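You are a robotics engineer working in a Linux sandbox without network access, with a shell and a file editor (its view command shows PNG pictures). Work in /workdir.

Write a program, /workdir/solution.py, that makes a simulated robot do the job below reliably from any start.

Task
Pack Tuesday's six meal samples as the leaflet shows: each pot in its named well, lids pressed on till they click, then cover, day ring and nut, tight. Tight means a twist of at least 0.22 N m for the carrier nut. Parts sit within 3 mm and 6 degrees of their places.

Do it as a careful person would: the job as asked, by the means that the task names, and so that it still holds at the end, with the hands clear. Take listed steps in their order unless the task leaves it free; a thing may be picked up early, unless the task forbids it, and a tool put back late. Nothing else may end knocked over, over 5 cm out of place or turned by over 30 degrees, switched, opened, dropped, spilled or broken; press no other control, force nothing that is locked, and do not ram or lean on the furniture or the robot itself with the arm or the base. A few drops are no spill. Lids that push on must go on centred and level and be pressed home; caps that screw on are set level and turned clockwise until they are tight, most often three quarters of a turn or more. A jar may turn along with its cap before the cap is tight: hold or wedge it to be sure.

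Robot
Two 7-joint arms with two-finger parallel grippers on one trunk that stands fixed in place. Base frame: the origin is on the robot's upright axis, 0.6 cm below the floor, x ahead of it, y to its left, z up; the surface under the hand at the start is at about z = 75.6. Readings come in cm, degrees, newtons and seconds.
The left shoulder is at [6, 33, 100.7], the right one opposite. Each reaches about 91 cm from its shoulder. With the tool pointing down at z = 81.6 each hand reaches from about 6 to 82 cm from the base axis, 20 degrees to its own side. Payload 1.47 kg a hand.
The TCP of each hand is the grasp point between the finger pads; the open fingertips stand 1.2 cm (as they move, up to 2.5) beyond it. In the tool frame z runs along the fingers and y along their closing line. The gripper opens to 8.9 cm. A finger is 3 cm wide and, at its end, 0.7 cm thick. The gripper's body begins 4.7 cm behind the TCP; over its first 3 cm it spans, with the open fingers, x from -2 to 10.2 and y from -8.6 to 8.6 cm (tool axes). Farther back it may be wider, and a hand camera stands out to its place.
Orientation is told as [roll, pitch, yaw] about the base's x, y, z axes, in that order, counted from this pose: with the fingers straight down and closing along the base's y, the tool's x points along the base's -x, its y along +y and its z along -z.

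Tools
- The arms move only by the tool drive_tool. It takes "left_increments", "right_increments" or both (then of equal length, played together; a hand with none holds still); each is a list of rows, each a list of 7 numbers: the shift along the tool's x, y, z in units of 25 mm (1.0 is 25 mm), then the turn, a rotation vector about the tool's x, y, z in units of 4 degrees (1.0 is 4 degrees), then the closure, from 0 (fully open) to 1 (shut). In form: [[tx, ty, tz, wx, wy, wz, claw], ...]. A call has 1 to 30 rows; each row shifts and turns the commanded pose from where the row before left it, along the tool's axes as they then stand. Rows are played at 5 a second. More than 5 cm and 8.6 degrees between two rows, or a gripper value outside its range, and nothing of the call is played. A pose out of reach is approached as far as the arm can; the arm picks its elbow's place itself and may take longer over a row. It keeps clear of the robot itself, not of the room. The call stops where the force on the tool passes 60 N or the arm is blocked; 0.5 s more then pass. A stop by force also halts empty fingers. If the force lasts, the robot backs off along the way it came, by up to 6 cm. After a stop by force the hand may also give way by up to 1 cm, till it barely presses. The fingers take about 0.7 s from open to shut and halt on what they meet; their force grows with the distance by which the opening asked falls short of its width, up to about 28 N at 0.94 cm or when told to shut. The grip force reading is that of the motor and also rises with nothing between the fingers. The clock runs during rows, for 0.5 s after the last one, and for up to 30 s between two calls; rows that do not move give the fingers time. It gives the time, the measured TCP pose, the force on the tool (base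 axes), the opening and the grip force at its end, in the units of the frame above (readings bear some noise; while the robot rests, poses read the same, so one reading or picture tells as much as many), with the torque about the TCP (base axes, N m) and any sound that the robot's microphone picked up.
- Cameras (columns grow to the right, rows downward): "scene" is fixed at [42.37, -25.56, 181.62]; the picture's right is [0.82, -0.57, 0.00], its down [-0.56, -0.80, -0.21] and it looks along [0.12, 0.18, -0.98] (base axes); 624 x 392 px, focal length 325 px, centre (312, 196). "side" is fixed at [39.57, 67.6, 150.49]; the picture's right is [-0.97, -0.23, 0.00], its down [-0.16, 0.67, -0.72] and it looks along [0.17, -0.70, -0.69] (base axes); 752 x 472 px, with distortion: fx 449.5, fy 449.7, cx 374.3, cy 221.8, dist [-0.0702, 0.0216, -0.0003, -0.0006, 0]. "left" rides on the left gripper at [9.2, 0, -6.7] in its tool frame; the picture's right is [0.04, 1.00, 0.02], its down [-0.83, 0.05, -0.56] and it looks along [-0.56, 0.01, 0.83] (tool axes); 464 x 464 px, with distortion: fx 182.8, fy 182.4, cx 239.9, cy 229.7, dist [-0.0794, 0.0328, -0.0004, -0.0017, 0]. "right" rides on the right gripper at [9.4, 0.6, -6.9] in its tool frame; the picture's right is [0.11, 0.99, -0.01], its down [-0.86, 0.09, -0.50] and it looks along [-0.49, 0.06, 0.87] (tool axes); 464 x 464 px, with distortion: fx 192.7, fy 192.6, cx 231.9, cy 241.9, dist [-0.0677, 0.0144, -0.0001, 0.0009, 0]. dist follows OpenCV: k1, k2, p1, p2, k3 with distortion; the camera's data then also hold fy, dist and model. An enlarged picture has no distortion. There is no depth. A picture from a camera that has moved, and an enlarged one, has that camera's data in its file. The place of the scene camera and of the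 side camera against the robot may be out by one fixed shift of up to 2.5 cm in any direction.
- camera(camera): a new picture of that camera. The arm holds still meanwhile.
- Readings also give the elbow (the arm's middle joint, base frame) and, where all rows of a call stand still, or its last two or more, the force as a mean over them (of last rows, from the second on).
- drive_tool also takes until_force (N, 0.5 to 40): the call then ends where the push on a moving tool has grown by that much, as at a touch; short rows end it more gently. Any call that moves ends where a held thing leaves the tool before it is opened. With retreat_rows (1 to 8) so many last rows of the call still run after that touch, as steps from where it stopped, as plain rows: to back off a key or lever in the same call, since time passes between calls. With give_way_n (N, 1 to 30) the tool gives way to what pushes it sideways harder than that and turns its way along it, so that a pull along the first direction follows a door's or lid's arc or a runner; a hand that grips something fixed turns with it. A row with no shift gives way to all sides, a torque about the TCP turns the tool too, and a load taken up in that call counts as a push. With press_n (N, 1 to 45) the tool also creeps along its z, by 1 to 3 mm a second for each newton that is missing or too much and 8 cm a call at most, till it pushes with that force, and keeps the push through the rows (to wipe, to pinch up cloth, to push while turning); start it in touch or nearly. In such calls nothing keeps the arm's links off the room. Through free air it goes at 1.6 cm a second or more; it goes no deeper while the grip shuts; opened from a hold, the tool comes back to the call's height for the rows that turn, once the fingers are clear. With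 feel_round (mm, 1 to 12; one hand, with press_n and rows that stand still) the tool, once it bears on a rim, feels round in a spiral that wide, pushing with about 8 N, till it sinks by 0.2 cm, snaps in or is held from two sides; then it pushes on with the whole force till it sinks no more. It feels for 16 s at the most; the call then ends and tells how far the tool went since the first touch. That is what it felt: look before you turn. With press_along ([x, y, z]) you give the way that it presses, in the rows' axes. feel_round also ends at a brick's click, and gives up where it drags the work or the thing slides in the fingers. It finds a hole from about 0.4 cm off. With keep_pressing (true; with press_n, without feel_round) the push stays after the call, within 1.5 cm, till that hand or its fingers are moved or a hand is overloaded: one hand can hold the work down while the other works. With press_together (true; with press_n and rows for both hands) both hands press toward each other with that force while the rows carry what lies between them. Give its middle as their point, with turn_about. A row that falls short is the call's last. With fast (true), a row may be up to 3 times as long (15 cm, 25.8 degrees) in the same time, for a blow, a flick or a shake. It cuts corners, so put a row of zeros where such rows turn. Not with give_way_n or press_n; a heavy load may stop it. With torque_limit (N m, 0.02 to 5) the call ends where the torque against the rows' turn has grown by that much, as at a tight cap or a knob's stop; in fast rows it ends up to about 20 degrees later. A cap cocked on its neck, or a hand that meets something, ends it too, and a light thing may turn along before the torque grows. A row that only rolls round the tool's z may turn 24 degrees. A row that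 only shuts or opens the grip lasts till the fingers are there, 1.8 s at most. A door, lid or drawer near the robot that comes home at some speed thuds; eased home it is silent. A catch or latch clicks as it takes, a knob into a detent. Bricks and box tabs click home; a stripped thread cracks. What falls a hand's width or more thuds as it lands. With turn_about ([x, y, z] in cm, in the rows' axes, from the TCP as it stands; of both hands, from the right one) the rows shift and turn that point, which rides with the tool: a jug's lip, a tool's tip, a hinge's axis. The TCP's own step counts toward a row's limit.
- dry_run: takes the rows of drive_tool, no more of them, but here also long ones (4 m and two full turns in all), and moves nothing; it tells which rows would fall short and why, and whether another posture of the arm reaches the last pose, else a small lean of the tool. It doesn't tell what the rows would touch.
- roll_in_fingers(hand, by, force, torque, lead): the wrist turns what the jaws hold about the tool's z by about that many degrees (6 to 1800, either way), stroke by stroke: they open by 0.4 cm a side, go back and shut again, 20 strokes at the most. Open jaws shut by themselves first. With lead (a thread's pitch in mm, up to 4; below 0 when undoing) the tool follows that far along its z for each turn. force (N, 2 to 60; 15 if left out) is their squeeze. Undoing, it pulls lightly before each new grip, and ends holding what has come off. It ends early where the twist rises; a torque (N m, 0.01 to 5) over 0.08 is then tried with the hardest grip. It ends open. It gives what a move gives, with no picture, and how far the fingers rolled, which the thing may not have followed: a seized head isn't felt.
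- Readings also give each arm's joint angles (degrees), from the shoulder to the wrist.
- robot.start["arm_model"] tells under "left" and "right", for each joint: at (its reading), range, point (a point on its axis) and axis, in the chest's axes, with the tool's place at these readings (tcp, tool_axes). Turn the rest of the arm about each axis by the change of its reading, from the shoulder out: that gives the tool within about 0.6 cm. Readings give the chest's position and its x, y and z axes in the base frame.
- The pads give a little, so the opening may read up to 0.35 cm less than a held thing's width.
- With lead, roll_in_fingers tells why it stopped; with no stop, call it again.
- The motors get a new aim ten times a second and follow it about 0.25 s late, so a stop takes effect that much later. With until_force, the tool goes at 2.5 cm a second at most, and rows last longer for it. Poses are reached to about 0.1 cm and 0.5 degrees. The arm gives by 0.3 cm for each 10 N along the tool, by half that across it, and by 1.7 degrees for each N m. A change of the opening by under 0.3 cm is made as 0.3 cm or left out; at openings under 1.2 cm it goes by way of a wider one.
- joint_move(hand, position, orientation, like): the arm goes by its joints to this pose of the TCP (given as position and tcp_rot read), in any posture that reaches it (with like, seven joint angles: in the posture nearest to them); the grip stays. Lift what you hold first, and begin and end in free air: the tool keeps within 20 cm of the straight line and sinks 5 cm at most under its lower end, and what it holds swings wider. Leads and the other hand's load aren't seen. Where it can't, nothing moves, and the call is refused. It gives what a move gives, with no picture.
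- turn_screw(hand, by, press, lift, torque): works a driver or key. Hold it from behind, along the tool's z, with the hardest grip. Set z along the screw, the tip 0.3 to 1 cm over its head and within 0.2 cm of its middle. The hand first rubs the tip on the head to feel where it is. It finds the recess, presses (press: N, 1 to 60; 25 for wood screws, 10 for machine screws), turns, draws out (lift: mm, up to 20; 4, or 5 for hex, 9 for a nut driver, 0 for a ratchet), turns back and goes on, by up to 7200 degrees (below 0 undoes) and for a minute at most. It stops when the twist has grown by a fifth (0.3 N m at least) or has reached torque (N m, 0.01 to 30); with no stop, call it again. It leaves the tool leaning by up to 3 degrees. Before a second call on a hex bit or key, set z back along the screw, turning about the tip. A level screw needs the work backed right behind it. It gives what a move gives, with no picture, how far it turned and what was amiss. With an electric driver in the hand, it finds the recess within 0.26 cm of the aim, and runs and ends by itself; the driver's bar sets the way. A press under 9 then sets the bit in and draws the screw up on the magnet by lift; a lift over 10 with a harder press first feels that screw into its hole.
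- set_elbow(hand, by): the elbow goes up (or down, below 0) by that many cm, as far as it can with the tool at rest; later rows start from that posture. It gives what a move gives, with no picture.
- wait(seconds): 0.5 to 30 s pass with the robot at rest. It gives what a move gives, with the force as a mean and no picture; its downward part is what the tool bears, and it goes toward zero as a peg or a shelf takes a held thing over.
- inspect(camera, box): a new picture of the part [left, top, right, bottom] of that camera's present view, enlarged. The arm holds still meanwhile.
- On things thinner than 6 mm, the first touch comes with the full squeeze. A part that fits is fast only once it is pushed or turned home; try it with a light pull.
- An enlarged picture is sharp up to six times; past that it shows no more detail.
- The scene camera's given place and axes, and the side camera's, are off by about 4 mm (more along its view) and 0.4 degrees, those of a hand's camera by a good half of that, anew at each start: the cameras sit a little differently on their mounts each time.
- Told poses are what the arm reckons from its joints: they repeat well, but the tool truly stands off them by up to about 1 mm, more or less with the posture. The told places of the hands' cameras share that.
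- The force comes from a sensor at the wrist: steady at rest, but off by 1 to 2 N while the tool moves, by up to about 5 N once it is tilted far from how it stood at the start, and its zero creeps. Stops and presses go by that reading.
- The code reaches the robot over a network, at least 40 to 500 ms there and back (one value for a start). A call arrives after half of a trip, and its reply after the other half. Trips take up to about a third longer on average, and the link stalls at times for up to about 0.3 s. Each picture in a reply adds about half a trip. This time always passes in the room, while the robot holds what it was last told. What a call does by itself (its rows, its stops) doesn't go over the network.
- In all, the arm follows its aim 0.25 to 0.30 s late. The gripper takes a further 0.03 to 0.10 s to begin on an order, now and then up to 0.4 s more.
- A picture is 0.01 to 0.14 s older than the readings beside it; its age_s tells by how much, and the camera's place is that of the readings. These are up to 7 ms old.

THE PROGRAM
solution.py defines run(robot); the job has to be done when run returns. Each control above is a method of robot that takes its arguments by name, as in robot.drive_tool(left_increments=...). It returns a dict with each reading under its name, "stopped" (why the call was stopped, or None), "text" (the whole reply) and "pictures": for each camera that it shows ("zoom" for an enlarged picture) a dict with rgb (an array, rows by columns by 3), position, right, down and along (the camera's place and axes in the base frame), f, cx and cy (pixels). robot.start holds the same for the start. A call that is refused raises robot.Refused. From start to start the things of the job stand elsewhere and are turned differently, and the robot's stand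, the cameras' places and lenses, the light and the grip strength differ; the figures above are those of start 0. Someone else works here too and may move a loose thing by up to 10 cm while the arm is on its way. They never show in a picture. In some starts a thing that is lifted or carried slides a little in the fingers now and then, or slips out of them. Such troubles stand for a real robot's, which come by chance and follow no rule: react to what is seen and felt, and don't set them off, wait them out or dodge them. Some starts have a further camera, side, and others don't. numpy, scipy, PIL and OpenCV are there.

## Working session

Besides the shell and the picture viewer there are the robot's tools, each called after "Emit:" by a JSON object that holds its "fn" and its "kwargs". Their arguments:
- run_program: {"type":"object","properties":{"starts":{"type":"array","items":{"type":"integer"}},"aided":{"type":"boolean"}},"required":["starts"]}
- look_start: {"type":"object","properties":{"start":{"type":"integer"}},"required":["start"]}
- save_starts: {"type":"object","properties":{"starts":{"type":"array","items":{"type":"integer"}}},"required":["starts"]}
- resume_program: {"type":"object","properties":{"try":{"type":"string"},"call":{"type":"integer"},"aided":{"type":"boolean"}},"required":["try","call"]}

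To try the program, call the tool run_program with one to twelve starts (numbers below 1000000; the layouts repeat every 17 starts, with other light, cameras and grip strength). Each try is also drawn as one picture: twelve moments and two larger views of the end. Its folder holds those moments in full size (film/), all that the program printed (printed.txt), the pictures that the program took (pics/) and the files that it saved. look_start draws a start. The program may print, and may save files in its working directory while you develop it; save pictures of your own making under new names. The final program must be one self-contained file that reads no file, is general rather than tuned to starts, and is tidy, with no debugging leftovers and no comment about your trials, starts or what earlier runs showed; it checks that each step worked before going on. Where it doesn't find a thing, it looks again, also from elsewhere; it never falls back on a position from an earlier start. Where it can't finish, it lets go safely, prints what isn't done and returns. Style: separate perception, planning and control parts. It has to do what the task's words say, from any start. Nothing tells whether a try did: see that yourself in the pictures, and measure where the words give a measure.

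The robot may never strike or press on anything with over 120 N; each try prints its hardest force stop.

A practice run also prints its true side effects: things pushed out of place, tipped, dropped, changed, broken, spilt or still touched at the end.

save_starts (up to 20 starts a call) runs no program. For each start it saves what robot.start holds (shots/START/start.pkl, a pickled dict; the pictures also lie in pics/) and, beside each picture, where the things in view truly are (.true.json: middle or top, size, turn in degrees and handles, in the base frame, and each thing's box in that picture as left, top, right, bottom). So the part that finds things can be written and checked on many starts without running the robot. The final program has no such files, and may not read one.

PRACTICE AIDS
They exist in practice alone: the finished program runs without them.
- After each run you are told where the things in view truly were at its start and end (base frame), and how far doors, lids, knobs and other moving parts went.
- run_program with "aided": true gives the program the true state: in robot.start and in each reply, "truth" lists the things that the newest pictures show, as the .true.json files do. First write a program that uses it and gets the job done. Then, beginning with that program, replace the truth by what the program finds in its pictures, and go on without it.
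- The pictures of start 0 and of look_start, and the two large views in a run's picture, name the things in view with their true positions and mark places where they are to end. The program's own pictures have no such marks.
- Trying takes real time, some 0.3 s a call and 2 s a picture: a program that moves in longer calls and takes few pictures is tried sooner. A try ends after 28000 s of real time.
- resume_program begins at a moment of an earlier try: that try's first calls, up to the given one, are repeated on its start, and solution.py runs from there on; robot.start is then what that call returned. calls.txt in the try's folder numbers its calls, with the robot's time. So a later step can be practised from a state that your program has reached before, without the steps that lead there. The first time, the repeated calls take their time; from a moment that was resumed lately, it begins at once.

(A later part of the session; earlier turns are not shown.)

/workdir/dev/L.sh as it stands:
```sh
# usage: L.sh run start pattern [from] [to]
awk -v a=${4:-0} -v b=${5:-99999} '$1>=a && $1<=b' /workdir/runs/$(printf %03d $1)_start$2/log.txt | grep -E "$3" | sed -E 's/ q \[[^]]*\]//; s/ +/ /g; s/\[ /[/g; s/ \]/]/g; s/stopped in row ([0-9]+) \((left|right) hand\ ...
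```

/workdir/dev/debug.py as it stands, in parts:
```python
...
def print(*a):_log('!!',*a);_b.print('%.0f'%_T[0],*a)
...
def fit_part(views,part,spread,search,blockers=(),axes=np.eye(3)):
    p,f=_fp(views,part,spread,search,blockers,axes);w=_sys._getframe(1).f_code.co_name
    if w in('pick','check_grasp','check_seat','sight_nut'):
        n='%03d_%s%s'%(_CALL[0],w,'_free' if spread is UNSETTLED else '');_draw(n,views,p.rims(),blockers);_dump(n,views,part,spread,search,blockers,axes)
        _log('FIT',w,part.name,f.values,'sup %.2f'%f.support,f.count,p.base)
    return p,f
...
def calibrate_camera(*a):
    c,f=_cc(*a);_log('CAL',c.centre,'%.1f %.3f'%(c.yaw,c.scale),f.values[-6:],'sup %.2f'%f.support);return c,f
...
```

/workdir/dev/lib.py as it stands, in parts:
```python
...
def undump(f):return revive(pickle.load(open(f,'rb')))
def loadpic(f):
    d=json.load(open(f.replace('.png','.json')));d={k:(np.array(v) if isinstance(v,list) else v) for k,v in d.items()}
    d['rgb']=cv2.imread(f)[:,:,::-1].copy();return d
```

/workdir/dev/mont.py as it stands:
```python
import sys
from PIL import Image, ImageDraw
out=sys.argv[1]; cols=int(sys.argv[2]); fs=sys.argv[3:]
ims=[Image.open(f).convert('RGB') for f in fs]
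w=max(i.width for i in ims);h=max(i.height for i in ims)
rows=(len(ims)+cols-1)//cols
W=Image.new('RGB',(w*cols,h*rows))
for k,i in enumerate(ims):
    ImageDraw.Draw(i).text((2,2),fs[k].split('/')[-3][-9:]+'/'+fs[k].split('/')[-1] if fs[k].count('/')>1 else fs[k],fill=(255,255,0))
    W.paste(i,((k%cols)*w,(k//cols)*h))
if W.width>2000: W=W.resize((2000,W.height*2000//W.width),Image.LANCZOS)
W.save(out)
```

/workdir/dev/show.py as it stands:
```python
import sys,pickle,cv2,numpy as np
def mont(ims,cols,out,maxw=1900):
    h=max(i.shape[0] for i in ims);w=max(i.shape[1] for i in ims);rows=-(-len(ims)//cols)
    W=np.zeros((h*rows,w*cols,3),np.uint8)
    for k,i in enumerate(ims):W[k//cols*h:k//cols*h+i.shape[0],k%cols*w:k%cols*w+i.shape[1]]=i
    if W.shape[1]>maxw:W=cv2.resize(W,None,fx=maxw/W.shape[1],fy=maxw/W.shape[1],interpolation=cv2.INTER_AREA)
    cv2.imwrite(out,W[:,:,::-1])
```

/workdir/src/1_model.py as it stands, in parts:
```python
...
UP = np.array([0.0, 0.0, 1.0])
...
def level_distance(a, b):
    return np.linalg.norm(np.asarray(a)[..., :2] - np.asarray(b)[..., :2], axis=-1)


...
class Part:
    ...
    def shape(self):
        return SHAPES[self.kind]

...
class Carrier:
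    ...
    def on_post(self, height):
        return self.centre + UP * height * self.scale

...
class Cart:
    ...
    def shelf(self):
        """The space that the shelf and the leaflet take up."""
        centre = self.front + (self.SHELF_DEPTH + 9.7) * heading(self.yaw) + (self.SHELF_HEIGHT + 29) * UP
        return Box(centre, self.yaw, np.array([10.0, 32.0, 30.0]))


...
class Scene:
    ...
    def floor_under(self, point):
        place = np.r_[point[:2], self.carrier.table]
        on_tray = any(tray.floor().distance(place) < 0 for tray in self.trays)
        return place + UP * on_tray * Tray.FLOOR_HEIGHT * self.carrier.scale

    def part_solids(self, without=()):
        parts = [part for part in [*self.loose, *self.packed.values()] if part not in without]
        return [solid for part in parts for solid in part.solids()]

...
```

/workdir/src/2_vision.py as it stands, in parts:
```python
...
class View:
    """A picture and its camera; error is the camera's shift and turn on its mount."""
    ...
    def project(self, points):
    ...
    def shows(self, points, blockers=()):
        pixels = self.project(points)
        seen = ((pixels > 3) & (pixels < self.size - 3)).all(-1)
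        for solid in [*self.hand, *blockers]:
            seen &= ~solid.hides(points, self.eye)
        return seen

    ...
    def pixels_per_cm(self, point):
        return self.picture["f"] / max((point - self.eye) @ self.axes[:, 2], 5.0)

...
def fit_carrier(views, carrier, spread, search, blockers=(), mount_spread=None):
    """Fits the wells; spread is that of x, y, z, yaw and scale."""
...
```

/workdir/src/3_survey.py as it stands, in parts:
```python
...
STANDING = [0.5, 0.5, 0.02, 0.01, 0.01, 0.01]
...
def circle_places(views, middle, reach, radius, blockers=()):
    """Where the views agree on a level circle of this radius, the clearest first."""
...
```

Emit:
{"fn": "run_program", "kwargs": {"starts": [3,4,7,9,10,11,12,13,14,15,1,5], "aided": true}}

```text
start 3: the program ran to its end; ended at 765 s after 383 calls; force stops 0; side effects: none; picture: runs/020_start3/film.png
truly, at the start (base frame, cm): sample carrier middle [56.3, 1.9, 80.5], turned -108.0 degrees; soup sample pot middle [58.0, 34.2, 77.6], turned -55.0 degrees; stew sample pot middle [55.3, 17.9, 77.6], turned -175.0 degrees; peas sample pot middle [51.8, -24.7, 77.6], turned -2.0 degrees; mash sample pot middle [53.0, -34.7, 77.6], turned 41.0 degrees; carrots sample pot middle [55.0, -15.6, 77.6], turned -8.0 degrees; berries sample pot middle [55.6, 26.1, 77.6], turned 82.0 degrees; carrier cover middle [67.8, 23.1, 75.6], turned -131.0 degrees; tuesday ring middle [61.2, -25.1, 75.3], turned 87.0 degrees; sample lid middle [44.8, 18.1, 75.5], turned 75.0 degrees; sample lid middle [49.0, 36.3, 75.5], turned -125.0 degrees; sample lid middle [48.2, 28.1, 75.5], turned -165.0 degrees; sample lid middle [43.2, -33.9, 75.5], turned -84.0 degrees; sample lid middle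 [45.5, -15.1, 75.5], turned -55.0 degrees; sample lid middle [44.1, -25.9, 75.5], turned 97.0 degrees; carrier nut middle [72.2, -18.1, 75.6], turned -11.0 degrees
truly, at the end (base frame, cm): sample carrier middle [56.2, 1.9, 80.5], turned -108.0 degrees; soup sample pot middle [58.4, 8.9, 78.4], turned -30.0 degrees; stew sample pot middle [63.4, 3.4, 78.4], turned 173.0 degrees; peas sample pot middle [61.0, -3.5, 78.4], turned 35.0 degrees; mash sample pot middle [53.8, -5.0, 78.4], turned 77.0 degrees; carrots sample pot middle [49.0, 0.3, 78.4], turned -20.0 degrees; berries sample pot middle [51.2, 7.4, 78.4], turned 47.0 degrees; carrier cover middle [56.1, 1.9, 82.9], turned -166.0 degrees; tuesday ring middle [56.2, 1.9, 84.5], turned 111.0 degrees; sample lid middle [53.8, -5.0, 81.0], turned -152.0 degrees; sample lid middle [58.4, 8.9, 81.0], turned -53.0 degrees; sample lid middle [63.4, 3.4, 81.0], turned -148.0 degrees; sample lid middle [49.0, 0.3, 81.0], turned -12.0 degrees; sample lid middle [61.0, -3.5, 81.0], turned -122.0 degrees; sample lid middle [51.2, 7.4, 81.0], turned 92.0 degrees; carrier nut middle [56.2, 1.9, 86.1], turned 122.0 degrees
764 All is packed and the nut is tight.

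start 4: the program ran to its end; ended at 999 s after 481 calls; force stops 0; side effects: none; picture: runs/020_start4/film.png
truly, at the start (base frame, cm): sample carrier middle [64.9, 6.5, 81.2], turned -86.0 degrees; soup sample pot middle [60.9, -21.1, 78.4], turned 126.0 degrees; stew sample pot middle [62.0, -29.9, 78.4], turned 34.0 degrees; peas sample pot middle [64.7, 39.1, 78.4], turned 1.0 degrees; mash sample pot middle [64.5, 22.9, 78.4], turned 118.0 degrees; carrots sample pot middle [62.0, -13.2, 78.4], turned 123.0 degrees; berries sample pot middle [63.8, 31.3, 78.4], turned -74.0 degrees; carrier cover middle [76.4, 27.0, 76.4], turned -47.0 degrees; tuesday ring middle [69.1, -19.2, 76.1], turned -131.0 degrees; sample lid middle [56.3, 26.1, 76.3], turned -68.0 degrees; sample lid middle [55.9, 41.2, 76.3], turned -159.0 degrees; sample lid middle [55.7, 33.9, 76.3], turned -178.0 degrees; sample lid middle [53.6, -29.3, 76.3], turned 57.0 degrees; sample lid middle [50.6, -10.0, 76.3], turned 106.0 degrees; sample lid middle [51.5, -19.1, 76.3], turned -11.0 degrees; carrier nut middle [77.0, -18.0, 76.4], turned -104.0 degrees
truly, at the end (base frame, cm): sample carrier middle [64.9, 6.4, 81.2], turned -87.0 degrees; soup sample pot middle [64.3, 13.8, 79.1], turned -177.0 degrees; stew sample pot middle [71.0, 10.5, 79.1], turned -19.0 degrees; peas sample pot middle [71.5, 3.1, 79.1], turned -72.0 degrees; mash sample pot middle [65.2, -0.9, 79.1], turned 72.0 degrees; carrots sample pot middle [58.7, 2.3, 79.1], turned 92.0 degrees; berries sample pot middle [58.3, 9.7, 79.1], turned -99.0 degrees; carrier cover middle [64.9, 6.3, 83.6], turned -25.0 degrees; tuesday ring middle [64.8, 6.5, 85.2], turned -66.0 degrees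; sample lid middle [71.5, 3.1, 81.7], turned -122.0 degrees; sample lid middle [58.3, 9.7, 81.7], turned 81.0 degrees; sample lid middle [64.3, 13.8, 81.7], turned 62.0 degrees; sample lid middle [58.7, 2.3, 81.7], turned 69.0 degrees; sample lid middle [65.2, -0.9, 81.7], turned 149.0 degrees; sample lid middle [71.0, 10.5, 81.7], turned 85.0 degrees; carrier nut middle [64.9, 6.4, 86.8], turned -154.0 degrees
492 Setback: the lid isn't where it was.
574 Setback: the lid stops 1.0 cm above its seat.
999 All is packed and the nut is tight.

start 7: the program ran to its end; ended at 828 s after 377 calls; force stops 0; side effects: none; picture: runs/020_start7/film.png
truly, at the start (base frame, cm): sample carrier middle [62.6, 14.9, 82.3], turned -87.0 degrees; soup sample pot middle [59.1, 30.6, 79.5], turned 74.0 degrees; stew sample pot middle [56.8, 47.4, 79.5], turned -49.0 degrees; peas sample pot middle [60.0, -0.9, 79.5], turned 52.0 degrees; mash sample pot middle [61.2, -18.7, 79.5], turned 69.0 degrees; carrots sample pot middle [61.8, -10.1, 79.5], turned 1.0 degrees; berries sample pot middle [55.9, 38.2, 79.5], turned -95.0 degrees; carrier cover middle [70.3, 41.3, 77.4], turned 101.0 degrees; tuesday ring middle [71.5, -9.3, 77.1], turned -150.0 degrees; sample lid middle [49.4, 30.9, 77.3], turned -153.0 degrees; sample lid middle [46.9, 47.9, 77.3], turned -30.0 degrees; sample lid middle [47.7, 38.1, 77.3], turned 111.0 degrees; sample lid middle [52.8, -20.7, 77.3], turned 116.0 degrees; sample lid middle [50.4, -2.7, 77.3], turned 27.0 degrees; sample lid middle [53.8, -10.6, 77.3], turned 96.0 degrees; carrier nut middle [76.6, -4.4, 77.4], turned 110.0 degrees
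truly, at the end (base frame, cm): sample carrier middle [62.6, 14.9, 82.3], turned -87.0 degrees; soup sample pot middle [62.1, 22.3, 80.2], turned 127.0 degrees; stew sample pot middle [68.7, 18.8, 80.2], turned -72.0 degrees; peas sample pot middle [69.1, 11.5, 80.2], turned 58.0 degrees; mash sample pot middle [62.9, 7.6, 80.2], turned -37.0 degrees; carrots sample pot middle [56.4, 10.7, 80.2], turned -28.0 degrees; berries sample pot middle [55.8, 18.2, 80.2], turned -130.0 degrees; carrier cover middle [62.5, 14.8, 84.8], turned 78.0 degrees; tuesday ring middle [62.5, 14.9, 86.4], turned -97.0 degrees; sample lid middle [68.7, 18.8, 82.9], turned -147.0 degrees; sample lid middle [55.8, 18.2, 82.9], turned -119.0 degrees; sample lid middle [62.1, 22.3, 82.9], turned 105.0 degrees; sample lid middle [56.4, 10.7, 82.9], turned 110.0 degrees; sample lid middle [62.9, 7.6, 82.9], turned -80.0 degrees; sample lid middle [69.1, 11.5, 82.9], turned 114.0 degrees; carrier nut middle [62.6, 14.9, 88.0], turned -115.0 degrees
827 All is packed and the nut is tight.

start 9: the program ran to its end; ended at 860 s after 403 calls; force stops 0; side effects: none; picture: runs/020_start9/film.png
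truly, at the start (base frame, cm): sample carrier middle [65.6, 12.2, 82.2], turned -85.0 degrees; soup sample pot middle [62.9, -3.7, 79.4], turned -175.0 degrees; stew sample pot middle [60.8, 28.6, 79.4], turned -136.0 degrees; peas sample pot middle [63.3, 38.9, 79.4], turned 121.0 degrees; mash sample pot middle [60.9, 48.4, 79.4], turned 131.0 degrees; carrots sample pot middle [62.0, -12.4, 79.4], turned -135.0 degrees; berries sample pot middle [63.0, -20.1, 79.4], turned -87.0 degrees; carrier cover middle [74.3, 36.5, 77.4], turned -177.0 degrees; tuesday ring middle [69.6, -12.7, 77.1], turned 172.0 degrees; sample lid middle [54.1, 30.3, 77.3], turned -61.0 degrees; sample lid middle [53.9, 46.3, 77.3], turned -170.0 degrees; sample lid middle [54.7, 39.1, 77.3], turned -44.0 degrees; sample lid middle [55.7, -20.9, 77.3], turned -6.0 degrees; sample lid middle [53.3, -5.3, 77.3], turned -37.0 degrees; sample lid middle [52.1, -13.0, 77.3], turned 84.0 degrees; carrier nut middle [76.0, -9.5, 77.4], turned -153.0 degrees
truly, at the end (base frame, cm): sample carrier middle [65.6, 12.2, 82.2], turned -85.0 degrees; soup sample pot middle [64.8, 19.4, 80.1], turned -91.0 degrees; stew sample pot middle [71.3, 16.3, 80.1], turned -142.0 degrees; peas sample pot middle [72.2, 9.2, 80.1], turned 56.0 degrees; mash sample pot middle [66.1, 5.2, 80.1], turned 70.0 degrees; carrots sample pot middle [59.8, 8.3, 80.1], turned -158.0 degrees; berries sample pot middle [58.9, 15.3, 80.1], turned -15.0 degrees; carrier cover middle [65.5, 12.3, 84.5], turned 159.0 degrees; tuesday ring middle [65.5, 12.3, 86.1], turned -122.0 degrees; sample lid middle [72.2, 9.2, 82.7], turned -114.0 degrees; sample lid middle [66.1, 5.2, 82.7], turned 112.0 degrees; sample lid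 middle [64.8, 19.4, 82.7], turned 45.0 degrees; sample lid middle [59.8, 8.3, 82.7], turned -24.0 degrees; sample lid middle [71.3, 16.3, 82.7], turned -13.0 degrees; sample lid middle [58.9, 15.3, 82.7], turned 121.0 degrees; carrier nut middle [65.6, 12.2, 87.6], turned -46.0 degrees
859 All is packed and the nut is tight.

start 10: the program ran to its end; ended at 997 s after 463 calls; force stops 0; side effects: none; picture: runs/020_start10/film.png
truly, at the start (base frame, cm): sample carrier middle [54.6, 9.2, 80.2], turned -98.0 degrees; soup sample pot middle [52.9, -8.3, 77.7], turned -117.0 degrees; stew sample pot middle [49.4, 32.2, 77.7], turned 16.0 degrees; peas sample pot middle [52.4, -15.8, 77.7], turned 3.0 degrees; mash sample pot middle [49.7, 26.3, 77.7], turned -84.0 degrees; carrots sample pot middle [50.1, 42.0, 77.7], turned -71.0 degrees; berries sample pot middle [51.9, -21.7, 77.7], turned -80.0 degrees; carrier cover middle [63.9, 32.5, 75.9], turned -74.0 degrees; tuesday ring middle [59.4, -16.0, 75.6], turned 41.0 degrees; sample lid middle [41.7, 26.3, 75.8], turned 170.0 degrees; sample lid middle [41.7, 40.9, 75.8], turned 59.0 degrees; sample lid middle [43.0, 34.3, 75.8], turned -125.0 degrees; sample lid middle [43.0, -22.7, 75.8], turned 62.0 degrees; sample lid middle [46.8, -9.8, 75.8], turned 33.0 degrees; sample lid middle [45.9, -16.3, 75.8], turned -59.0 degrees; carrier nut middle [65.6, -14.6, 75.9], turned 76.0 degrees
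truly, at the end (base frame, cm): sample carrier middle [54.6, 9.2, 80.2], turned -98.0 degrees; soup sample pot middle [55.5, 15.7, 78.3], turned -44.0 degrees; stew sample pot middle [60.5, 11.7, 78.3], turned -9.0 degrees; peas sample pot middle [59.6, 5.3, 78.3], turned 34.0 degrees; mash sample pot middle [53.6, 3.0, 78.3], turned -138.0 degrees; carrots sample pot middle [48.6, 6.9, 78.3], turned -114.0 degrees; berries sample pot middle [49.6, 13.3, 78.3], turned -44.0 degrees; carrier cover middle [54.5, 9.2, 82.3], turned -121.0 degrees; tuesday ring middle [54.6, 9.3, 83.7], turned 65.0 degrees; sample lid middle [55.5, 15.7, 80.6], turned 153.0 degrees; sample lid middle [53.6, 3.0, 80.6], turned -73.0 degrees; sample lid middle [49.6, 13.3, 80.6], turned 138.0 degrees; sample lid middle [48.6, 6.9, 80.6], turned 32.0 degrees; sample lid middle [59.6, 5.3, 80.6], turned 57.0 degrees; sample lid middle [60.5, 11.7, 80.6], turned 14.0 degrees; carrier nut middle [65.6, -14.6, 75.9], turned 76.0 degrees
588 Setback: the Tuesday ring isn't where it was.
662 Setback: the nut isn't to be seen.
720 Setback: the nut isn't to be seen.
775 Setback: the nut isn't where it was.
830 Setback: the nut isn't to be seen.
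880 Setback: the nut isn't where it was.
939 Setback: the nut isn't to be seen.
988 Setback: the nut isn't where it was.
996 Not done: nut

start 11: the program ran to its end; ended at 1094 s after 498 calls; force stops 0; side effects: none; picture: runs/020_start11/film.png
truly, at the start (base frame, cm): sample carrier middle [62.6, 11.5, 82.0], turned -90.0 degrees; soup sample pot middle [59.4, -23.0, 79.2], turned 6.0 degrees; stew sample pot middle [58.3, 44.5, 79.2], turned 133.0 degrees; peas sample pot middle [60.6, 27.2, 79.2], turned -65.0 degrees; mash sample pot middle [61.1, -16.4, 79.2], turned -154.0 degrees; carrots sample pot middle [60.8, -8.2, 79.2], turned 130.0 degrees; berries sample pot middle [60.6, 33.9, 79.2], turned -107.0 degrees; carrier cover middle [72.7, 35.4, 77.2], turned -9.0 degrees; tuesday ring middle [69.5, -16.2, 76.9], turned 24.0 degrees; sample lid middle [52.4, 26.9, 77.1], turned 87.0 degrees; sample lid middle [50.2, 46.6, 77.1], turned -123.0 degrees; sample lid middle [52.0, 36.3, 77.1], turned -41.0 degrees; sample lid middle [51.2, -23.0, 77.1], turned -129.0 degrees; sample lid middle [49.5, -8.2, 77.1], turned 165.0 degrees; sample lid middle [50.6, -15.4, 77.1], turned 27.0 degrees; carrier nut middle [77.7, -11.1, 77.2], turned -23.0 degrees
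truly, at the end (base frame, cm): sample carrier middle [62.2, 11.7, 82.0], turned -90.0 degrees; soup sample pot middle [62.1, 18.9, 79.9], turned 14.0 degrees; stew sample pot middle [68.4, 15.3, 79.9], turned 102.0 degrees; peas sample pot middle [68.3, 8.1, 79.9], turned -89.0 degrees; mash sample pot middle [62.0, 4.4, 79.9], turned -117.0 degrees; carrots sample pot middle [55.7, 8.1, 79.9], turned 135.0 degrees; berries sample pot middle [55.8, 15.5, 79.9], turned -136.0 degrees; carrier cover middle [62.1, 11.7, 84.4], turned -45.0 degrees; tuesday ring middle [62.1, 11.7, 86.0], turned 84.0 degrees; sample lid middle [68.3, 8.1, 82.6], turned 39.0 degrees; sample lid middle [62.0, 4.4, 82.6], turned 160.0 degrees; sample lid middle [68.4, 15.3, 82.6], turned -11.0 degrees; sample lid middle [55.8, 15.5, 82.6], turned -63.0 degrees; sample lid middle [55.7, 8.1, 82.6], turned -100.0 degrees; sample lid middle [62.1, 18.9, 82.6], turned -98.0 degrees; carrier nut middle [62.2, 11.7, 87.6], turned -66.0 degrees
578 Setback: the nut isn't to be seen.
623 Setback: the nut isn't to be seen.
681 Setback: the nut isn't to be seen.
730 Setback: the nut isn't to be seen.
1094 All is packed and the nut is tight.

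start 12: the program ran to its end; ended at 749 s after 398 calls; force stops 0; side effects: none; picture: runs/020_start12/film.png
truly, at the start (base frame, cm): sample carrier middle [57.0, 16.1, 81.4], turned -90.0 degrees; soup sample pot middle [54.8, 47.0, 78.9], turned -116.0 degrees; stew sample pot middle [57.1, -17.7, 78.9], turned 140.0 degrees; peas sample pot middle [55.9, -11.8, 78.9], turned -125.0 degrees; mash sample pot middle [56.6, 33.4, 78.9], turned -11.0 degrees; carrots sample pot middle [57.9, -6.4, 78.9], turned -36.0 degrees; berries sample pot middle [54.0, 40.9, 78.9], turned -18.0 degrees; carrier cover middle [65.9, 43.2, 77.1], turned -28.0 degrees; tuesday ring middle [62.5, -11.6, 76.9], turned -71.0 degrees; sample lid middle [48.5, 30.7, 77.0], turned -37.0 degrees; sample lid middle [48.2, 45.0, 77.0], turned 0.0 degrees; sample lid middle [46.7, 38.3, 77.0], turned -54.0 degrees; sample lid middle [48.3, -19.8, 77.0], turned 84.0 degrees; sample lid middle [50.5, -3.0, 77.0], turned 65.0 degrees; sample lid middle [47.6, -12.5, 77.0], turned -59.0 degrees; carrier nut middle [72.0, -8.9, 77.1], turned 137.0 degrees
truly, at the end (base frame, cm): sample carrier middle [56.9, 16.1, 81.4], turned -90.0 degrees; soup sample pot middle [56.8, 22.6, 79.6], turned -87.0 degrees; stew sample pot middle [62.3, 19.4, 79.6], turned -155.0 degrees; peas sample pot middle [62.4, 13.0, 79.6], turned -174.0 degrees; mash sample pot middle [56.9, 9.8, 79.6], turned -71.0 degrees; carrots sample pot middle [51.3, 12.9, 79.6], turned -12.0 degrees; berries sample pot middle [51.2, 19.3, 79.6], turned -78.0 degrees; carrier cover middle [56.9, 16.0, 83.5], turned -51.0 degrees; tuesday ring middle [56.9, 16.1, 84.9], turned -12.0 degrees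; sample lid middle [51.3, 12.9, 81.9], turned 59.0 degrees; sample lid middle [62.3, 19.4, 81.9], turned 19.0 degrees; sample lid middle [56.8, 22.6, 81.9], turned -84.0 degrees; sample lid middle [56.9, 9.8, 81.9], turned 90.0 degrees; sample lid middle [62.4, 13.0, 81.9], turned 35.0 degrees; sample lid middle [51.2, 19.3, 81.9], turned -17.0 degrees; carrier nut middle [56.9, 16.1, 86.3], turned 30.0 degrees
749 All is packed and the nut is tight.

start 13: the program ran to its end; ended at 805 s after 394 calls; force stops 0; side effects: none; picture: runs/020_start13/film.png
truly, at the start (base frame, cm): sample carrier middle [48.8, -3.4, 81.0], turned -101.0 degrees; soup sample pot middle [46.9, -33.9, 78.5], turned -126.0 degrees; stew sample pot middle [45.1, -26.4, 78.5], turned 160.0 degrees; peas sample pot middle [48.5, -19.2, 78.5], turned -120.0 degrees; mash sample pot middle [50.7, 24.0, 78.5], turned 154.0 degrees; carrots sample pot middle [50.0, 15.6, 78.5], turned 165.0 degrees; berries sample pot middle [51.9, 30.5, 78.5], turned -144.0 degrees; carrier cover middle [62.6, 22.4, 76.7], turned 55.0 degrees; tuesday ring middle [55.4, -26.7, 76.4], turned -72.0 degrees; sample lid middle [42.1, 13.5, 76.6], turned 58.0 degrees; sample lid middle [43.6, 30.9, 76.6], turned 112.0 degrees; sample lid middle [43.2, 22.9, 76.6], turned -42.0 degrees; sample lid middle [39.9, -35.3, 76.6], turned -56.0 degrees; sample lid middle [37.6, -19.5, 76.6], turned -12.0 degrees; sample lid middle [37.4, -26.4, 76.6], turned 15.0 degrees; carrier nut middle [60.5, -22.5, 76.7], turned -59.0 degrees
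truly, at the end (base frame, cm): sample carrier middle [48.8, -3.4, 81.0], turned -101.0 degrees; soup sample pot middle [50.0, 3.1, 79.2], turned -102.0 degrees; stew sample pot middle [54.9, -1.4, 79.2], turned 112.0 degrees; peas sample pot middle [53.6, -7.7, 79.2], turned -106.0 degrees; mash sample pot middle [47.4, -9.8, 79.2], turned 101.0 degrees; carrots sample pot middle [42.5, -5.4, 79.2], turned 164.0 degrees; berries sample pot middle [43.8, 0.9, 79.2], turned 162.0 degrees; carrier cover middle [48.7, -3.5, 83.2], turned 7.0 degrees; tuesday ring middle [48.7, -3.4, 84.6], turned -47.0 degrees; sample lid middle [47.4, -9.8, 81.5], turned -19.0 degrees; sample lid middle [50.0, 3.1, 81.5], turned 22.0 degrees; sample lid middle [54.9, -1.4, 81.5], turned -120.0 degrees; sample lid middle [53.6, -7.7, 81.5], turned -80.0 degrees; sample lid middle [42.5, -5.4, 81.5], turned 67.0 degrees; sample lid middle [43.8, 0.9, 81.5], turned 40.0 degrees; carrier nut middle [48.8, -3.4, 86.0], turned 39.0 degrees
805 All is packed and the nut is tight.

start 14: the program ran to its end; ended at 1036 s after 510 calls; force stops 0; side effects: none; picture: runs/020_start14/film.png
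truly, at the start (base frame, cm): sample carrier middle [54.8, 1.8, 82.0], turned -87.0 degrees; soup sample pot middle [47.8, 37.3, 79.3], turned -144.0 degrees; stew sample pot middle [52.3, 19.8, 79.3], turned -120.0 degrees; peas sample pot middle [56.3, -30.3, 79.3], turned -153.0 degrees; mash sample pot middle [49.5, 26.9, 79.3], turned 24.0 degrees; carrots sample pot middle [56.1, -15.0, 79.3], turned 67.0 degrees; berries sample pot middle [54.2, -23.1, 79.3], turned 9.0 degrees; carrier cover middle [63.2, 28.1, 77.3], turned 154.0 degrees; tuesday ring middle [63.7, -24.6, 77.0], turned 68.0 degrees; sample lid middle [41.7, 19.5, 77.2], turned -3.0 degrees; sample lid middle [40.4, 37.3, 77.2], turned -159.0 degrees; sample lid middle [40.8, 27.6, 77.2], turned -164.0 degrees; sample lid middle [49.0, -32.5, 77.2], turned 111.0 degrees; sample lid middle [47.2, -14.9, 77.2], turned -167.0 degrees; sample lid middle [46.3, -25.0, 77.2], turned 16.0 degrees; carrier nut middle [73.2, -20.8, 77.3], turned -95.0 degrees
truly, at the end (base frame, cm): sample carrier middle [54.8, 1.8, 82.0], turned -87.0 degrees; soup sample pot middle [54.3, 8.8, 80.0], turned -99.0 degrees; stew sample pot middle [60.7, 5.6, 80.0], turned -119.0 degrees; peas sample pot middle [61.0, -1.4, 80.0], turned -142.0 degrees; mash sample pot middle [55.0, -5.3, 80.0], turned -18.0 degrees; carrots sample pot middle [48.8, -2.0, 80.0], turned 43.0 degrees; berries sample pot middle [48.4, 5.0, 80.0], turned 64.0 degrees; carrier cover middle [54.7, 1.8, 84.4], turned 106.0 degrees; tuesday ring middle [54.7, 1.8, 85.9], turned 88.0 degrees; sample lid middle [48.8, -2.0, 82.6], turned -27.0 degrees; sample lid middle [55.0, -5.3, 82.6], turned 99.0 degrees; sample lid middle [54.3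, 8.8, 82.6], turned 172.0 degrees; sample lid middle [60.7, 5.6, 82.6], turned 112.0 degrees; sample lid middle [61.0, -1.4, 82.6], turned 144.0 degrees; sample lid middle [48.4, 5.0, 82.6], turned 76.0 degrees; carrier nut middle [54.8, 1.8, 88.2], turned -113.0 degrees
157 Setback: the soup slipped out of the left hand.
270 Setback: the carrots slipped out of the right hand.
713 Setback: the right hand has no clear way.
768 Setback: the right hand has no clear way.
819 Setback: the right hand has no clear way.
870 Setback: the right hand has no clear way.
922 Setback: the right hand has no clear way.
971 Setback: the right hand has no clear way.
1027 Setback: the right hand has no clear way.
1035 Not done: nut

start 15: the program ran to its end; ended at 944 s after 452 calls; force stops 0; side effects: none; picture: runs/020_start15/film.png
truly, at the start (base frame, cm): sample carrier middle [66.0, 10.1, 80.4], turned -106.0 degrees; soup sample pot middle [62.9, -17.3, 77.9], turned 99.0 degrees; stew sample pot middle [57.4, 34.2, 77.9], turned -174.0 degrees; peas sample pot middle [61.4, 39.7, 77.9], turned 133.0 degrees; mash sample pot middle [56.3, 27.8, 77.9], turned -176.0 degrees; carrots sample pot middle [65.0, -25.0, 77.9], turned -15.0 degrees; berries sample pot middle [59.5, -10.3, 77.9], turned -122.0 degrees; carrier cover middle [70.3, 32.6, 76.2], turned -7.0 degrees; tuesday ring middle [69.8, -15.1, 75.9], turned 112.0 degrees; sample lid middle [49.7, 27.2, 76.0], turned 146.0 degrees; sample lid middle [49.8, 42.4, 76.0], turned 76.0 degrees; sample lid middle [50.3, 35.3, 76.0], turned -158.0 degrees; sample lid middle [56.7, -25.4, 76.0], turned 116.0 degrees; sample lid middle [51.3, -11.9, 76.0], turned 107.0 degrees; sample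 lid middle [55.5, -18.7, 76.0], turned 75.0 degrees; carrier nut middle [74.8, -10.0, 76.2], turned 177.0 degrees
truly, at the end (base frame, cm): sample carrier middle [66.0, 10.1, 80.4], turned -106.0 degrees; soup sample pot middle [67.6, 16.2, 78.6], turned -147.0 degrees; stew sample pot middle [72.1, 11.6, 78.6], turned 149.0 degrees; peas sample pot middle [70.4, 5.5, 78.6], turned -179.0 degrees; mash sample pot middle [64.1, 4.0, 78.6], turned 119.0 degrees; carrots sample pot middle [59.9, 8.5, 78.6], turned -69.0 degrees; berries sample pot middle [61.4, 14.7, 78.6], turned -116.0 degrees; carrier cover middle [66.0, 10.0, 82.5], turned -30.0 degrees; tuesday ring middle [65.9, 10.1, 83.9], turned 172.0 degrees; sample lid middle [67.6, 16.2, 80.9], turned -93.0 degrees; sample lid middle [64.1, 4.0, 80.9], turned -8.0 degrees; sample lid middle [72.1, 11.6, 80.9], turned 76.0 degrees; sample lid middle [61.4, 14.7, 80.9], turned 39.0 degrees; sample lid middle [59.9, 8.5, 80.9], turned 40.0 degrees; sample lid middle [70.4, 5.5, 80.9], turned 3.0 degrees; carrier nut middle [66.0, 10.1, 85.3], turned 39.0 degrees
32 Setback: the views of the carrier don't agree.
673 Setback: the carrier isn't where it was.
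944 All is packed and the nut is tight.

start 1: the program ran to its end; ended at 708 s after 367 calls; force stops 0; side effects: none; picture: runs/020_start1/film.png
truly, at the start (base frame, cm): sample carrier middle [57.4, 19.5, 80.0], turned -73.0 degrees; soup sample pot middle [50.1, 1.3, 77.4], turned -102.0 degrees; stew sample pot middle [50.7, -6.5, 77.4], turned -3.0 degrees; peas sample pot middle [47.4, 43.9, 77.4], turned -148.0 degrees; mash sample pot middle [50.8, -14.1, 77.4], turned 36.0 degrees; carrots sample pot middle [49.0, 33.3, 77.4], turned 83.0 degrees; berries sample pot middle [49.1, 50.5, 77.4], turned -39.0 degrees; carrier cover middle [59.6, 43.7, 75.6], turned -35.0 degrees; tuesday ring middle [61.3, -5.5, 75.3], turned 168.0 degrees; sample lid middle [42.4, 33.2, 75.5], turned 136.0 degrees; sample lid middle [39.8, 50.8, 75.5], turned 106.0 degrees; sample lid middle [41.1, 40.8, 75.5], turned -74.0 degrees; sample lid middle [43.4, -14.9, 75.5], turned 3.0 degrees; sample lid middle [42.5, 1.8, 75.5], turned 146.0 degrees; sample lid middle [42.3, -6.3, 75.5], turned -116.0 degrees; carrier nut middle [66.9, 0.6, 75.6], turned 176.0 degrees
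truly, at the end (base frame, cm): sample carrier middle [57.4, 19.3, 80.0], turned -73.0 degrees; soup sample pot middle [55.3, 25.6, 78.1], turned -12.0 degrees; stew sample pot middle [61.9, 24.1, 78.1], turned 28.0 degrees; peas sample pot middle [63.8, 17.8, 78.1], turned 134.0 degrees; mash sample pot middle [51.8, -0.9, 77.4], turned 7.0 degrees; carrots sample pot middle [52.7, 14.3, 78.1], turned 77.0 degrees; berries sample pot middle [50.7, 20.7, 78.1], turned -87.0 degrees; carrier cover middle [59.6, 43.7, 75.6], turned -35.0 degrees; tuesday ring middle [61.3, -5.5, 75.3], turned 168.0 degrees; sample lid middle [42.4, 33.2, 75.5], turned 136.0 degrees; sample lid middle [39.8, 50.8, 75.5], turned 106.0 degrees; sample lid middle [41.1, 40.8, 75.5], turned -74.0 degrees; sample lid middle [43.4, -14.9, 75.5], turned 3.0 degrees; sample lid middle [42.5, 1.8, 75.5], turned 146.0 degrees; sample lid middle [42.3, -6.3, 75.5], turned -116.0 degrees; carrier nut middle [66.9, 0.6, 75.6], turned 176.0 degrees
110 Setback: the carrier isn't where it was.
258 Setback: the carrier isn't where it was.
329 Setback: the carrier isn't where it was.
400 Setback: the carrier isn't where it was.
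477 Setback: the carrier isn't where it was.
546 Setback: the carrier isn't where it was.
620 Setback: the carrier isn't where it was.
691 Setback: the carrier isn't where it was.
708 Not done: mash, lid on the peas, lid on the stew, lid on the soup, lid on the berries, lid on the carrots, lid on the mash, cover, day ring, nut

start 5: the program ran to its end; ended at 812 s after 395 calls; force stops 0; side effects: none; picture: runs/020_start5/film.png
truly, at the start (base frame, cm): sample carrier middle [47.5, 8.4, 80.3], turned -101.0 degrees; soup sample pot middle [50.6, -26.8, 77.5], turned -135.0 degrees; stew sample pot middle [44.5, 34.6, 77.5], turned -14.0 degrees; peas sample pot middle [45.3, 42.3, 77.5], turned 157.0 degrees; mash sample pot middle [43.1, 23.6, 77.5], turned -132.0 degrees; carrots sample pot middle [46.3, -9.3, 77.5], turned -140.0 degrees; berries sample pot middle [49.4, -16.5, 77.5], turned -61.0 degrees; carrier cover middle [55.6, 31.7, 75.5], turned 70.0 degrees; tuesday ring middle [56.0, -16.7, 75.2], turned -12.0 degrees; sample lid middle [34.4, 22.9, 75.4], turned -21.0 degrees; sample lid middle [35.0, 40.0, 75.4], turned 39.0 degrees; sample lid middle [34.5, 30.9, 75.4], turned -43.0 degrees; sample lid middle [41.1, -26.9, 75.4], turned 11.0 degrees; sample lid middle [36.7, -10.8, 75.4], turned 160.0 degrees; sample lid middle [40.7, -19.6, 75.4], turned 52.0 degrees; carrier nut middle [64.9, -10.5, 75.5], turned 134.0 degrees
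truly, at the end (base frame, cm): sample carrier middle [47.4, 8.3, 80.3], turned -101.0 degrees; soup sample pot middle [48.6, 15.4, 78.3], turned -105.0 degrees; stew sample pot middle [54.1, 10.8, 78.3], turned -36.0 degrees; peas sample pot middle [52.8, 3.6, 78.3], turned 103.0 degrees; mash sample pot middle [46.0, 1.3, 78.3], turned 179.0 degrees; carrots sample pot middle [40.6, 6.0, 78.3], turned -128.0 degrees; berries sample pot middle [41.8, 13.2, 78.3], turned -30.0 degrees; carrier cover middle [47.3, 8.3, 82.7], turned 45.0 degrees; tuesday ring middle [47.3, 8.4, 84.3], turned 15.0 degrees; sample lid middle [46.0, 1.3, 80.9], turned -86.0 degrees; sample lid middle [54.1, 10.8, 80.9], turned 87.0 degrees; sample lid middle [41.8, 13.2, 80.9], turned 167.0 degrees; sample lid middle [48.6, 15.4, 80.9], turned 65.0 degrees; sample lid middle [40.6, 6.0, 80.9], turned -140.0 degrees; sample lid middle [52.8, 3.6, 80.9], turned 28.0 degrees; carrier nut middle [47.4, 8.3, 85.9], turned 2.0 degrees
812 All is packed and the nut is tight.
```

```bash
cd /workdir && bash dev/L.sh 20 1 'ASM|CAL|!!' | head -24; f=$(grep -B1 '!!' runs/020_start1/log.txt | grep ASM | awk '{printf "runs/020_start1/%03d_asm.jpg ",$1}' | cut -d' ' -f1-3); python dev/mont.py /tmp/a.jpg 3 $f
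```

```text
 14 32 CAL [57.51 19.35 75.47] 47.3 0.918 [0.29 0.03 0.37 -0.34 0.05 -0.38] sup 0.89
 21 49 CAL [57.39 19.48 75.47] 46.7 0.933 [0.17 -0.28 -0.45 -0.36 -0.15 -0.05] sup 0.88
 23 52 ASM find_assembly<survey [-0.01 -0.15 0.01 0.08] sup 0.84 488 [57.38 19.33 75.47] 46.7
 48 104 ASM track_carrier<insert [-0.03 0.1 -0.01 0.39] sup 0.51 248 [57.35 19.43 75.47] 47.1
 53 110 ASM track_carrier<check_seat [-0.01 -0.02 -0.01 -0.] sup 0.47 236 [57.34 19.41 75.47] 47.1
 53 110 !! Setback: the carrier isn't where it was.
 57 116 ASM find_assembly<survey [0.13 -0.1 -0. 0.08] sup 0.85 483 [57.48 19.34 75.47] 47.2
 77 162 ASM track_carrier<check_seat [-0.09 0.01 -0.01 -0.06] sup 0.52 233 [57.39 19.35 75.47] 47.1
 85 177 ASM track_carrier<insert [-0.09 -0.01 -0. -0.78] sup 0.50 295 [57.3 19.34 75.47] 46.4
 90 183 ASM track_carrier<check_seat [0.09 -0.01 -0. 0.05] sup 0.52 244 [57.39 19.33 75.47] 46.4
 98 198 ASM track_carrier<insert [-0.05 -0.19 -0. 1.12] sup 0.50 341 [57.34 19.14 75.47] 47.5
103 204 ASM track_carrier<check_seat [0.05 -0.14 -0. -0.56] sup 0.50 342 [57.39 19.01 75.47] 47.0
111 219 ASM track_carrier<insert [-0.21 0.27 -0.01 0.47] sup 0.63 303 [57.18 19.28 75.47] 47.4
116 225 ASM track_carrier<check_seat [0.02 -0.24 -0.01 0.01] sup 0.51 289 [57.19 19.04 75.47] 47.5
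124 238 ASM track_carrier<insert [0. 0.11 -0.01 -0.1] sup 0.63 250 [57.19 19.15 75.47] 47.4
129 244 ASM track_carrier<check_seat [0.07 0.03 -0.01 -0.05] sup 0.55 261 [57.26 19.18 75.47] 47.3
137 258 ASM track_carrier<insert [-0.04 -0.04 -0. 0.43] sup 0.48 308 [57.22 19.14 75.47] 47.7
137 258 !! Setback: the carrier isn't where it was.
147 274 ASM find_assembly<survey [0.09 -0.04 -0. 0.33] sup 0.71 924 [57.35 19.14 75.47] 47.6
174 329 ASM track_carrier<insert [-0.14 -0.03 -0.01 -0.13] sup 0.48 300 [57.21 19.11 75.47] 47.5
174 329 !! Setback: the carrier isn't where it was.
184 345 ASM find_assembly<survey [-0. 0.01 -0. 0.07] sup 0.70 918 [57.34 19.16 75.47] 47.7
210 400 ASM track_carrier<insert [-0.1 -0.07 -0. -0.17] sup 0.50 293 [57.24 19.09 75.47] 47.5
210 400 !! Setback: the carrier isn't where it was.
```

View /tmp/a.jpg

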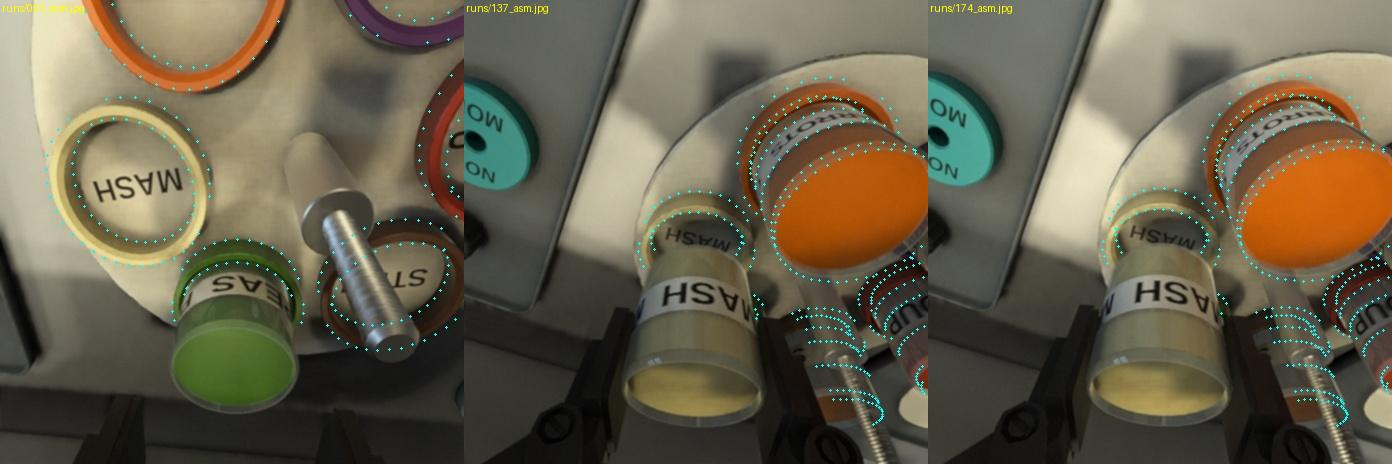

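```bash
cd /workdir && bash dev/L.sh 20 1 'travel<view|touch_plate' 0 22; bash dev/L.sh 20 1 'PLAN' 0 140; ls runs/020_start1/pics | head -20 | tr '\n' ' '; cat > dev/t8.py <<'E'
from lib import *
run=sys.argv[1]
P=[loadpic(f) for f in sorted(glob.glob(f'runs/{run}/pics/*_zoom.png'))[:6]]
sv=undump(sorted(glob.glob(f'runs/{run}/*_survey.pkl'))[0]);c=sv[1].carrier
A=[undump(f) for f in sorted(glob.glob(f'runs/{run}/*_asm.pkl'))[1:16]]
for i in(0,3):
    V=[View(p) for p in P[i:i+3]]
    for z in(0,-.1):
        cc,f=calibrate_camera(V,c,c.centre[2]+z);print(cc.centre,'%.3f'%cc.scale,f.values[-6:],'%.2f'%f.support)
for a in A:
    v=View(a[0][0].picture,hand=a[0][0].hand);d=np.linalg.norm(v.eye-c.centre)
    if d>30:continue
    e=np.column_stack([v.picture[k] for k in('right','down','along')]).T@(a[0][0].eye-v.eye)
    cc,f=fit_carrier([v],replace(c,scale=float(sys.argv[2])),[.05,.05,.005,.3,.0001],.6,[*a[3],*a[1].part_solids()],[.25,.25,.4,.25,.25,.25]);print('used',e,'d %.0f'%d,f.values[-6:],'%.2f'%f.support)
E
python dev/t8.py 020_start1 .9215
```

```text
 5 13 l travel<view [55.52 19.59 107.12] F [0. 0.5 0.1] Tz 0.0 w 8.87
 7 16 l travel<view [52.9 21.38 95.7] F [0. 0. 0.1] Tz 0.0 w 8.87
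 9 20 l travel<view [51.77 17.25 96.51] F [0.1 0.4 -0.3] Tz -0.02 w 8.87
 11 22 l set_fingers<touch_plate [51.81 17.21 96.5] F [-0.3 0.2 -0.3] Tz -0.01 w 0.0
 12 25 l travel<touch_plate [52.96 14.11 81.41] F [-0.2 0.3 -0.6] Tz 0.0 w 0.0
 13 30 l feel<touch_plate [53.06 14.09 77.87] F [-1.1 0.2 2.1] Tz 0.02 w 0.0 TOUCH 20
 14 32 l shift<touch_plate [53. 14.11 82.89] F [0.1 0.3 0.1] Tz 0.01 w 0.0
 16 41 r travel<view [51.97 16.05 104.81] F [-0.3 0.2 0.6] Tz 0.0 w 8.87
 18 44 r travel<view [55.19 15.24 94.52] F [-0.3 -0.1 0.4] Tz 0.01 w 8.87
 20 49 r travel<view [50.85 17.95 94.88] F [-0.2 0.2 0.] Tz -0.01 w 8.87
 22 52 r travel<view [51.03 15.68 106.69] F [0.3 0.1 0.] Tz 0.02 w 8.87
 40 82 PLAN peas left cost 1.0 tilt 10 spins 69 21 [47.45 43.75 74.77] [63.94 17.79 75.47] True
 77 162 PLAN stew left cost 1.2 tilt 20 spins 78 75 [50.56 -6.44 74.84] [61.98 24.29 75.47] True
 90 183 PLAN soup left cost 0.3 tilt 0 spins 72 134 [50.03 1.47 74.86] [55.49 25.8 75.47] True
103 204 PLAN berries left cost 0.1 tilt 0 spins 68 58 [49.26 50.53 74.81] [50.82 20.53 75.47] True
116 225 PLAN carrots left cost 0.1 tilt 0 spins 72 88 [49.15 33.3 74.7] [52.64 14.08 75.47] True
129 244 PLAN mash left cost 0.5 tilt 10 spins 71 51 [50.59 -14.08 74.85] [59.26 12.75 75.47] True
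000_left.json 000_left.png 000_right.json 000_right.png 000_scene.json 000_scene.png 000_side.json 000_side.png 001_left.json 001_left.png 002_right.json 002_right.png 008_zoom.json 008_zoom.png 010_zoom.json 010_zoom.png 013_zoom.json 013_zoom.png 023_zoom.json 023_zoom.png [57.51 19.35 75.47] 0.918 [ 0.29  0.03  0.37 -0.34  0.05 -0.37] 0.89
[57.54 19.35 75.37] 0.919 [ 0.31 -0.04  0.42 -0.38 -0.02 -0.36] 0.89
[57.39 19.48 75.47] 0.933 [ 0.17 -0.27 -0.45 -0.36 -0.15 -0.05] 0.88
[57.41 19.5  75.37] 0.934 [ 0.19 -0.35 -0.38 -0.41 -0.17 -0.04] 0.88
used [0.29 0.03 0.37] d 14 [ 0.2   0.17  0.16  0.05 -0.11 -0.  ] 0.85
used [0.29 0.03 0.37] d 15 [ 0.22  0.21  0.17  0.08 -0.12 -0.03] 0.82
used [0.29 0.03 0.37] d 18 [ 0.23  0.23  0.2   0.17 -0.05 -0.01] 0.78
used [0.29 0.03 0.37] d 13 [0.25 0.23 0.2  0.19 0.03 0.04] 0.81
used [0.29 0.03 0.37] d 14 [ 0.32  0.23  0.2   0.26  0.03 -0.05] 0.83
used [0.29 0.03 0.37] d 15 [ 0.23  0.25  0.1  -0.2  -0.03 -0.04] 0.90
used [0.29 0.03 0.37] d 17 [ 0.22  0.32  0.26 -0.07 -0.02  0.07] 0.89
used [0.29 0.03 0.37] d 20 [0.3  0.28 0.25 0.   0.04 0.03] 0.85
used [0.29 0.03 0.37] d 21 [0.31 0.32 0.23 0.05 0.07 0.09] 0.87
used [0.29 0.03 0.37] d 22 [0.29 0.4  0.21 0.24 0.04 0.09] 0.83
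used [0.29 0.03 0.37] d 23 [ 0.37  0.36  0.18  0.18 -0.22 -0.02] 0.67
used [0.29 0.03 0.37] d 19 [ 0.01 -0.03 -0.3  -0.25  0.01  0.45] 0.54
used [0.29 0.03 0.37] d 19 [-0.03 -0.01 -0.27 -0.11  0.16  0.55] 0.53
```

```bash
cd /workdir && cat > dev/t9.py <<'E'
from lib import *
ims=[]
for run,p in(('020_start10',[65.6,-14.6,75.9]),('020_start11',[77.7,-11.1,77.2])):
    fs=sorted(glob.glob(f'runs/{run}/*_survey.pkl'));V,sc,names=undump(fs[1]);p=np.array(p)
    n=Part('nut','nut',sc.carrier.scale,sc.floor_under(p));row=[]
    for v in V:
        if v.shows(p):
            u=v.project(p).astype(int);im=cv2.copyMakeBorder(v.picture['rgb'],50,50,50,50,0)[u[1]:u[1]+100,u[0]:u[0]+100];row.append(cv2.resize(im,None,fx=2.6,fy=2.6))
            print(run,v.shows(n.top,[sc.cart.shelf()]),'%.1f'%v.pixels_per_cm(p),'%.2f'%fit_part([v],n,STANDING,.4)[1].support)
    r,h=n.scale*np.array(n.shape.face);pl=circle_places(V,sc.carrier.on_post(.52-1.22)+h*UP,(28,48),r,[sc.cart.shelf()]);print(len(pl),np.where(level_distance(pl,p)<1)[0])
    ims.append(np.hstack((row+[row[0]*0]*5)[:5]))
cv2.imwrite('/tmp/a.jpg',np.vstack(ims)[:,:,::-1])
E
python dev/t9.py; grep -o "('nut'[^)]*)" runs/020_start1[01]/log.txt
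```

```text
020_start10 True 9.6 0.99
020_start10 True 7.9 0.98
020_start10 True 12.0 0.94
68 [0]
020_start11 True 9.6 0.83
020_start11 True 6.8 0.99
020_start11 True 9.8 0.91
74 []
runs/020_start10/log.txt:('nut', 64.6, -14.3)
runs/020_start10/log.txt:('nut', 70.3, -36.1)
runs/020_start10/log.txt:('nut', 70.3, -36.1)
runs/020_start11/log.txt:('nut', 77.6, -11.0)
```

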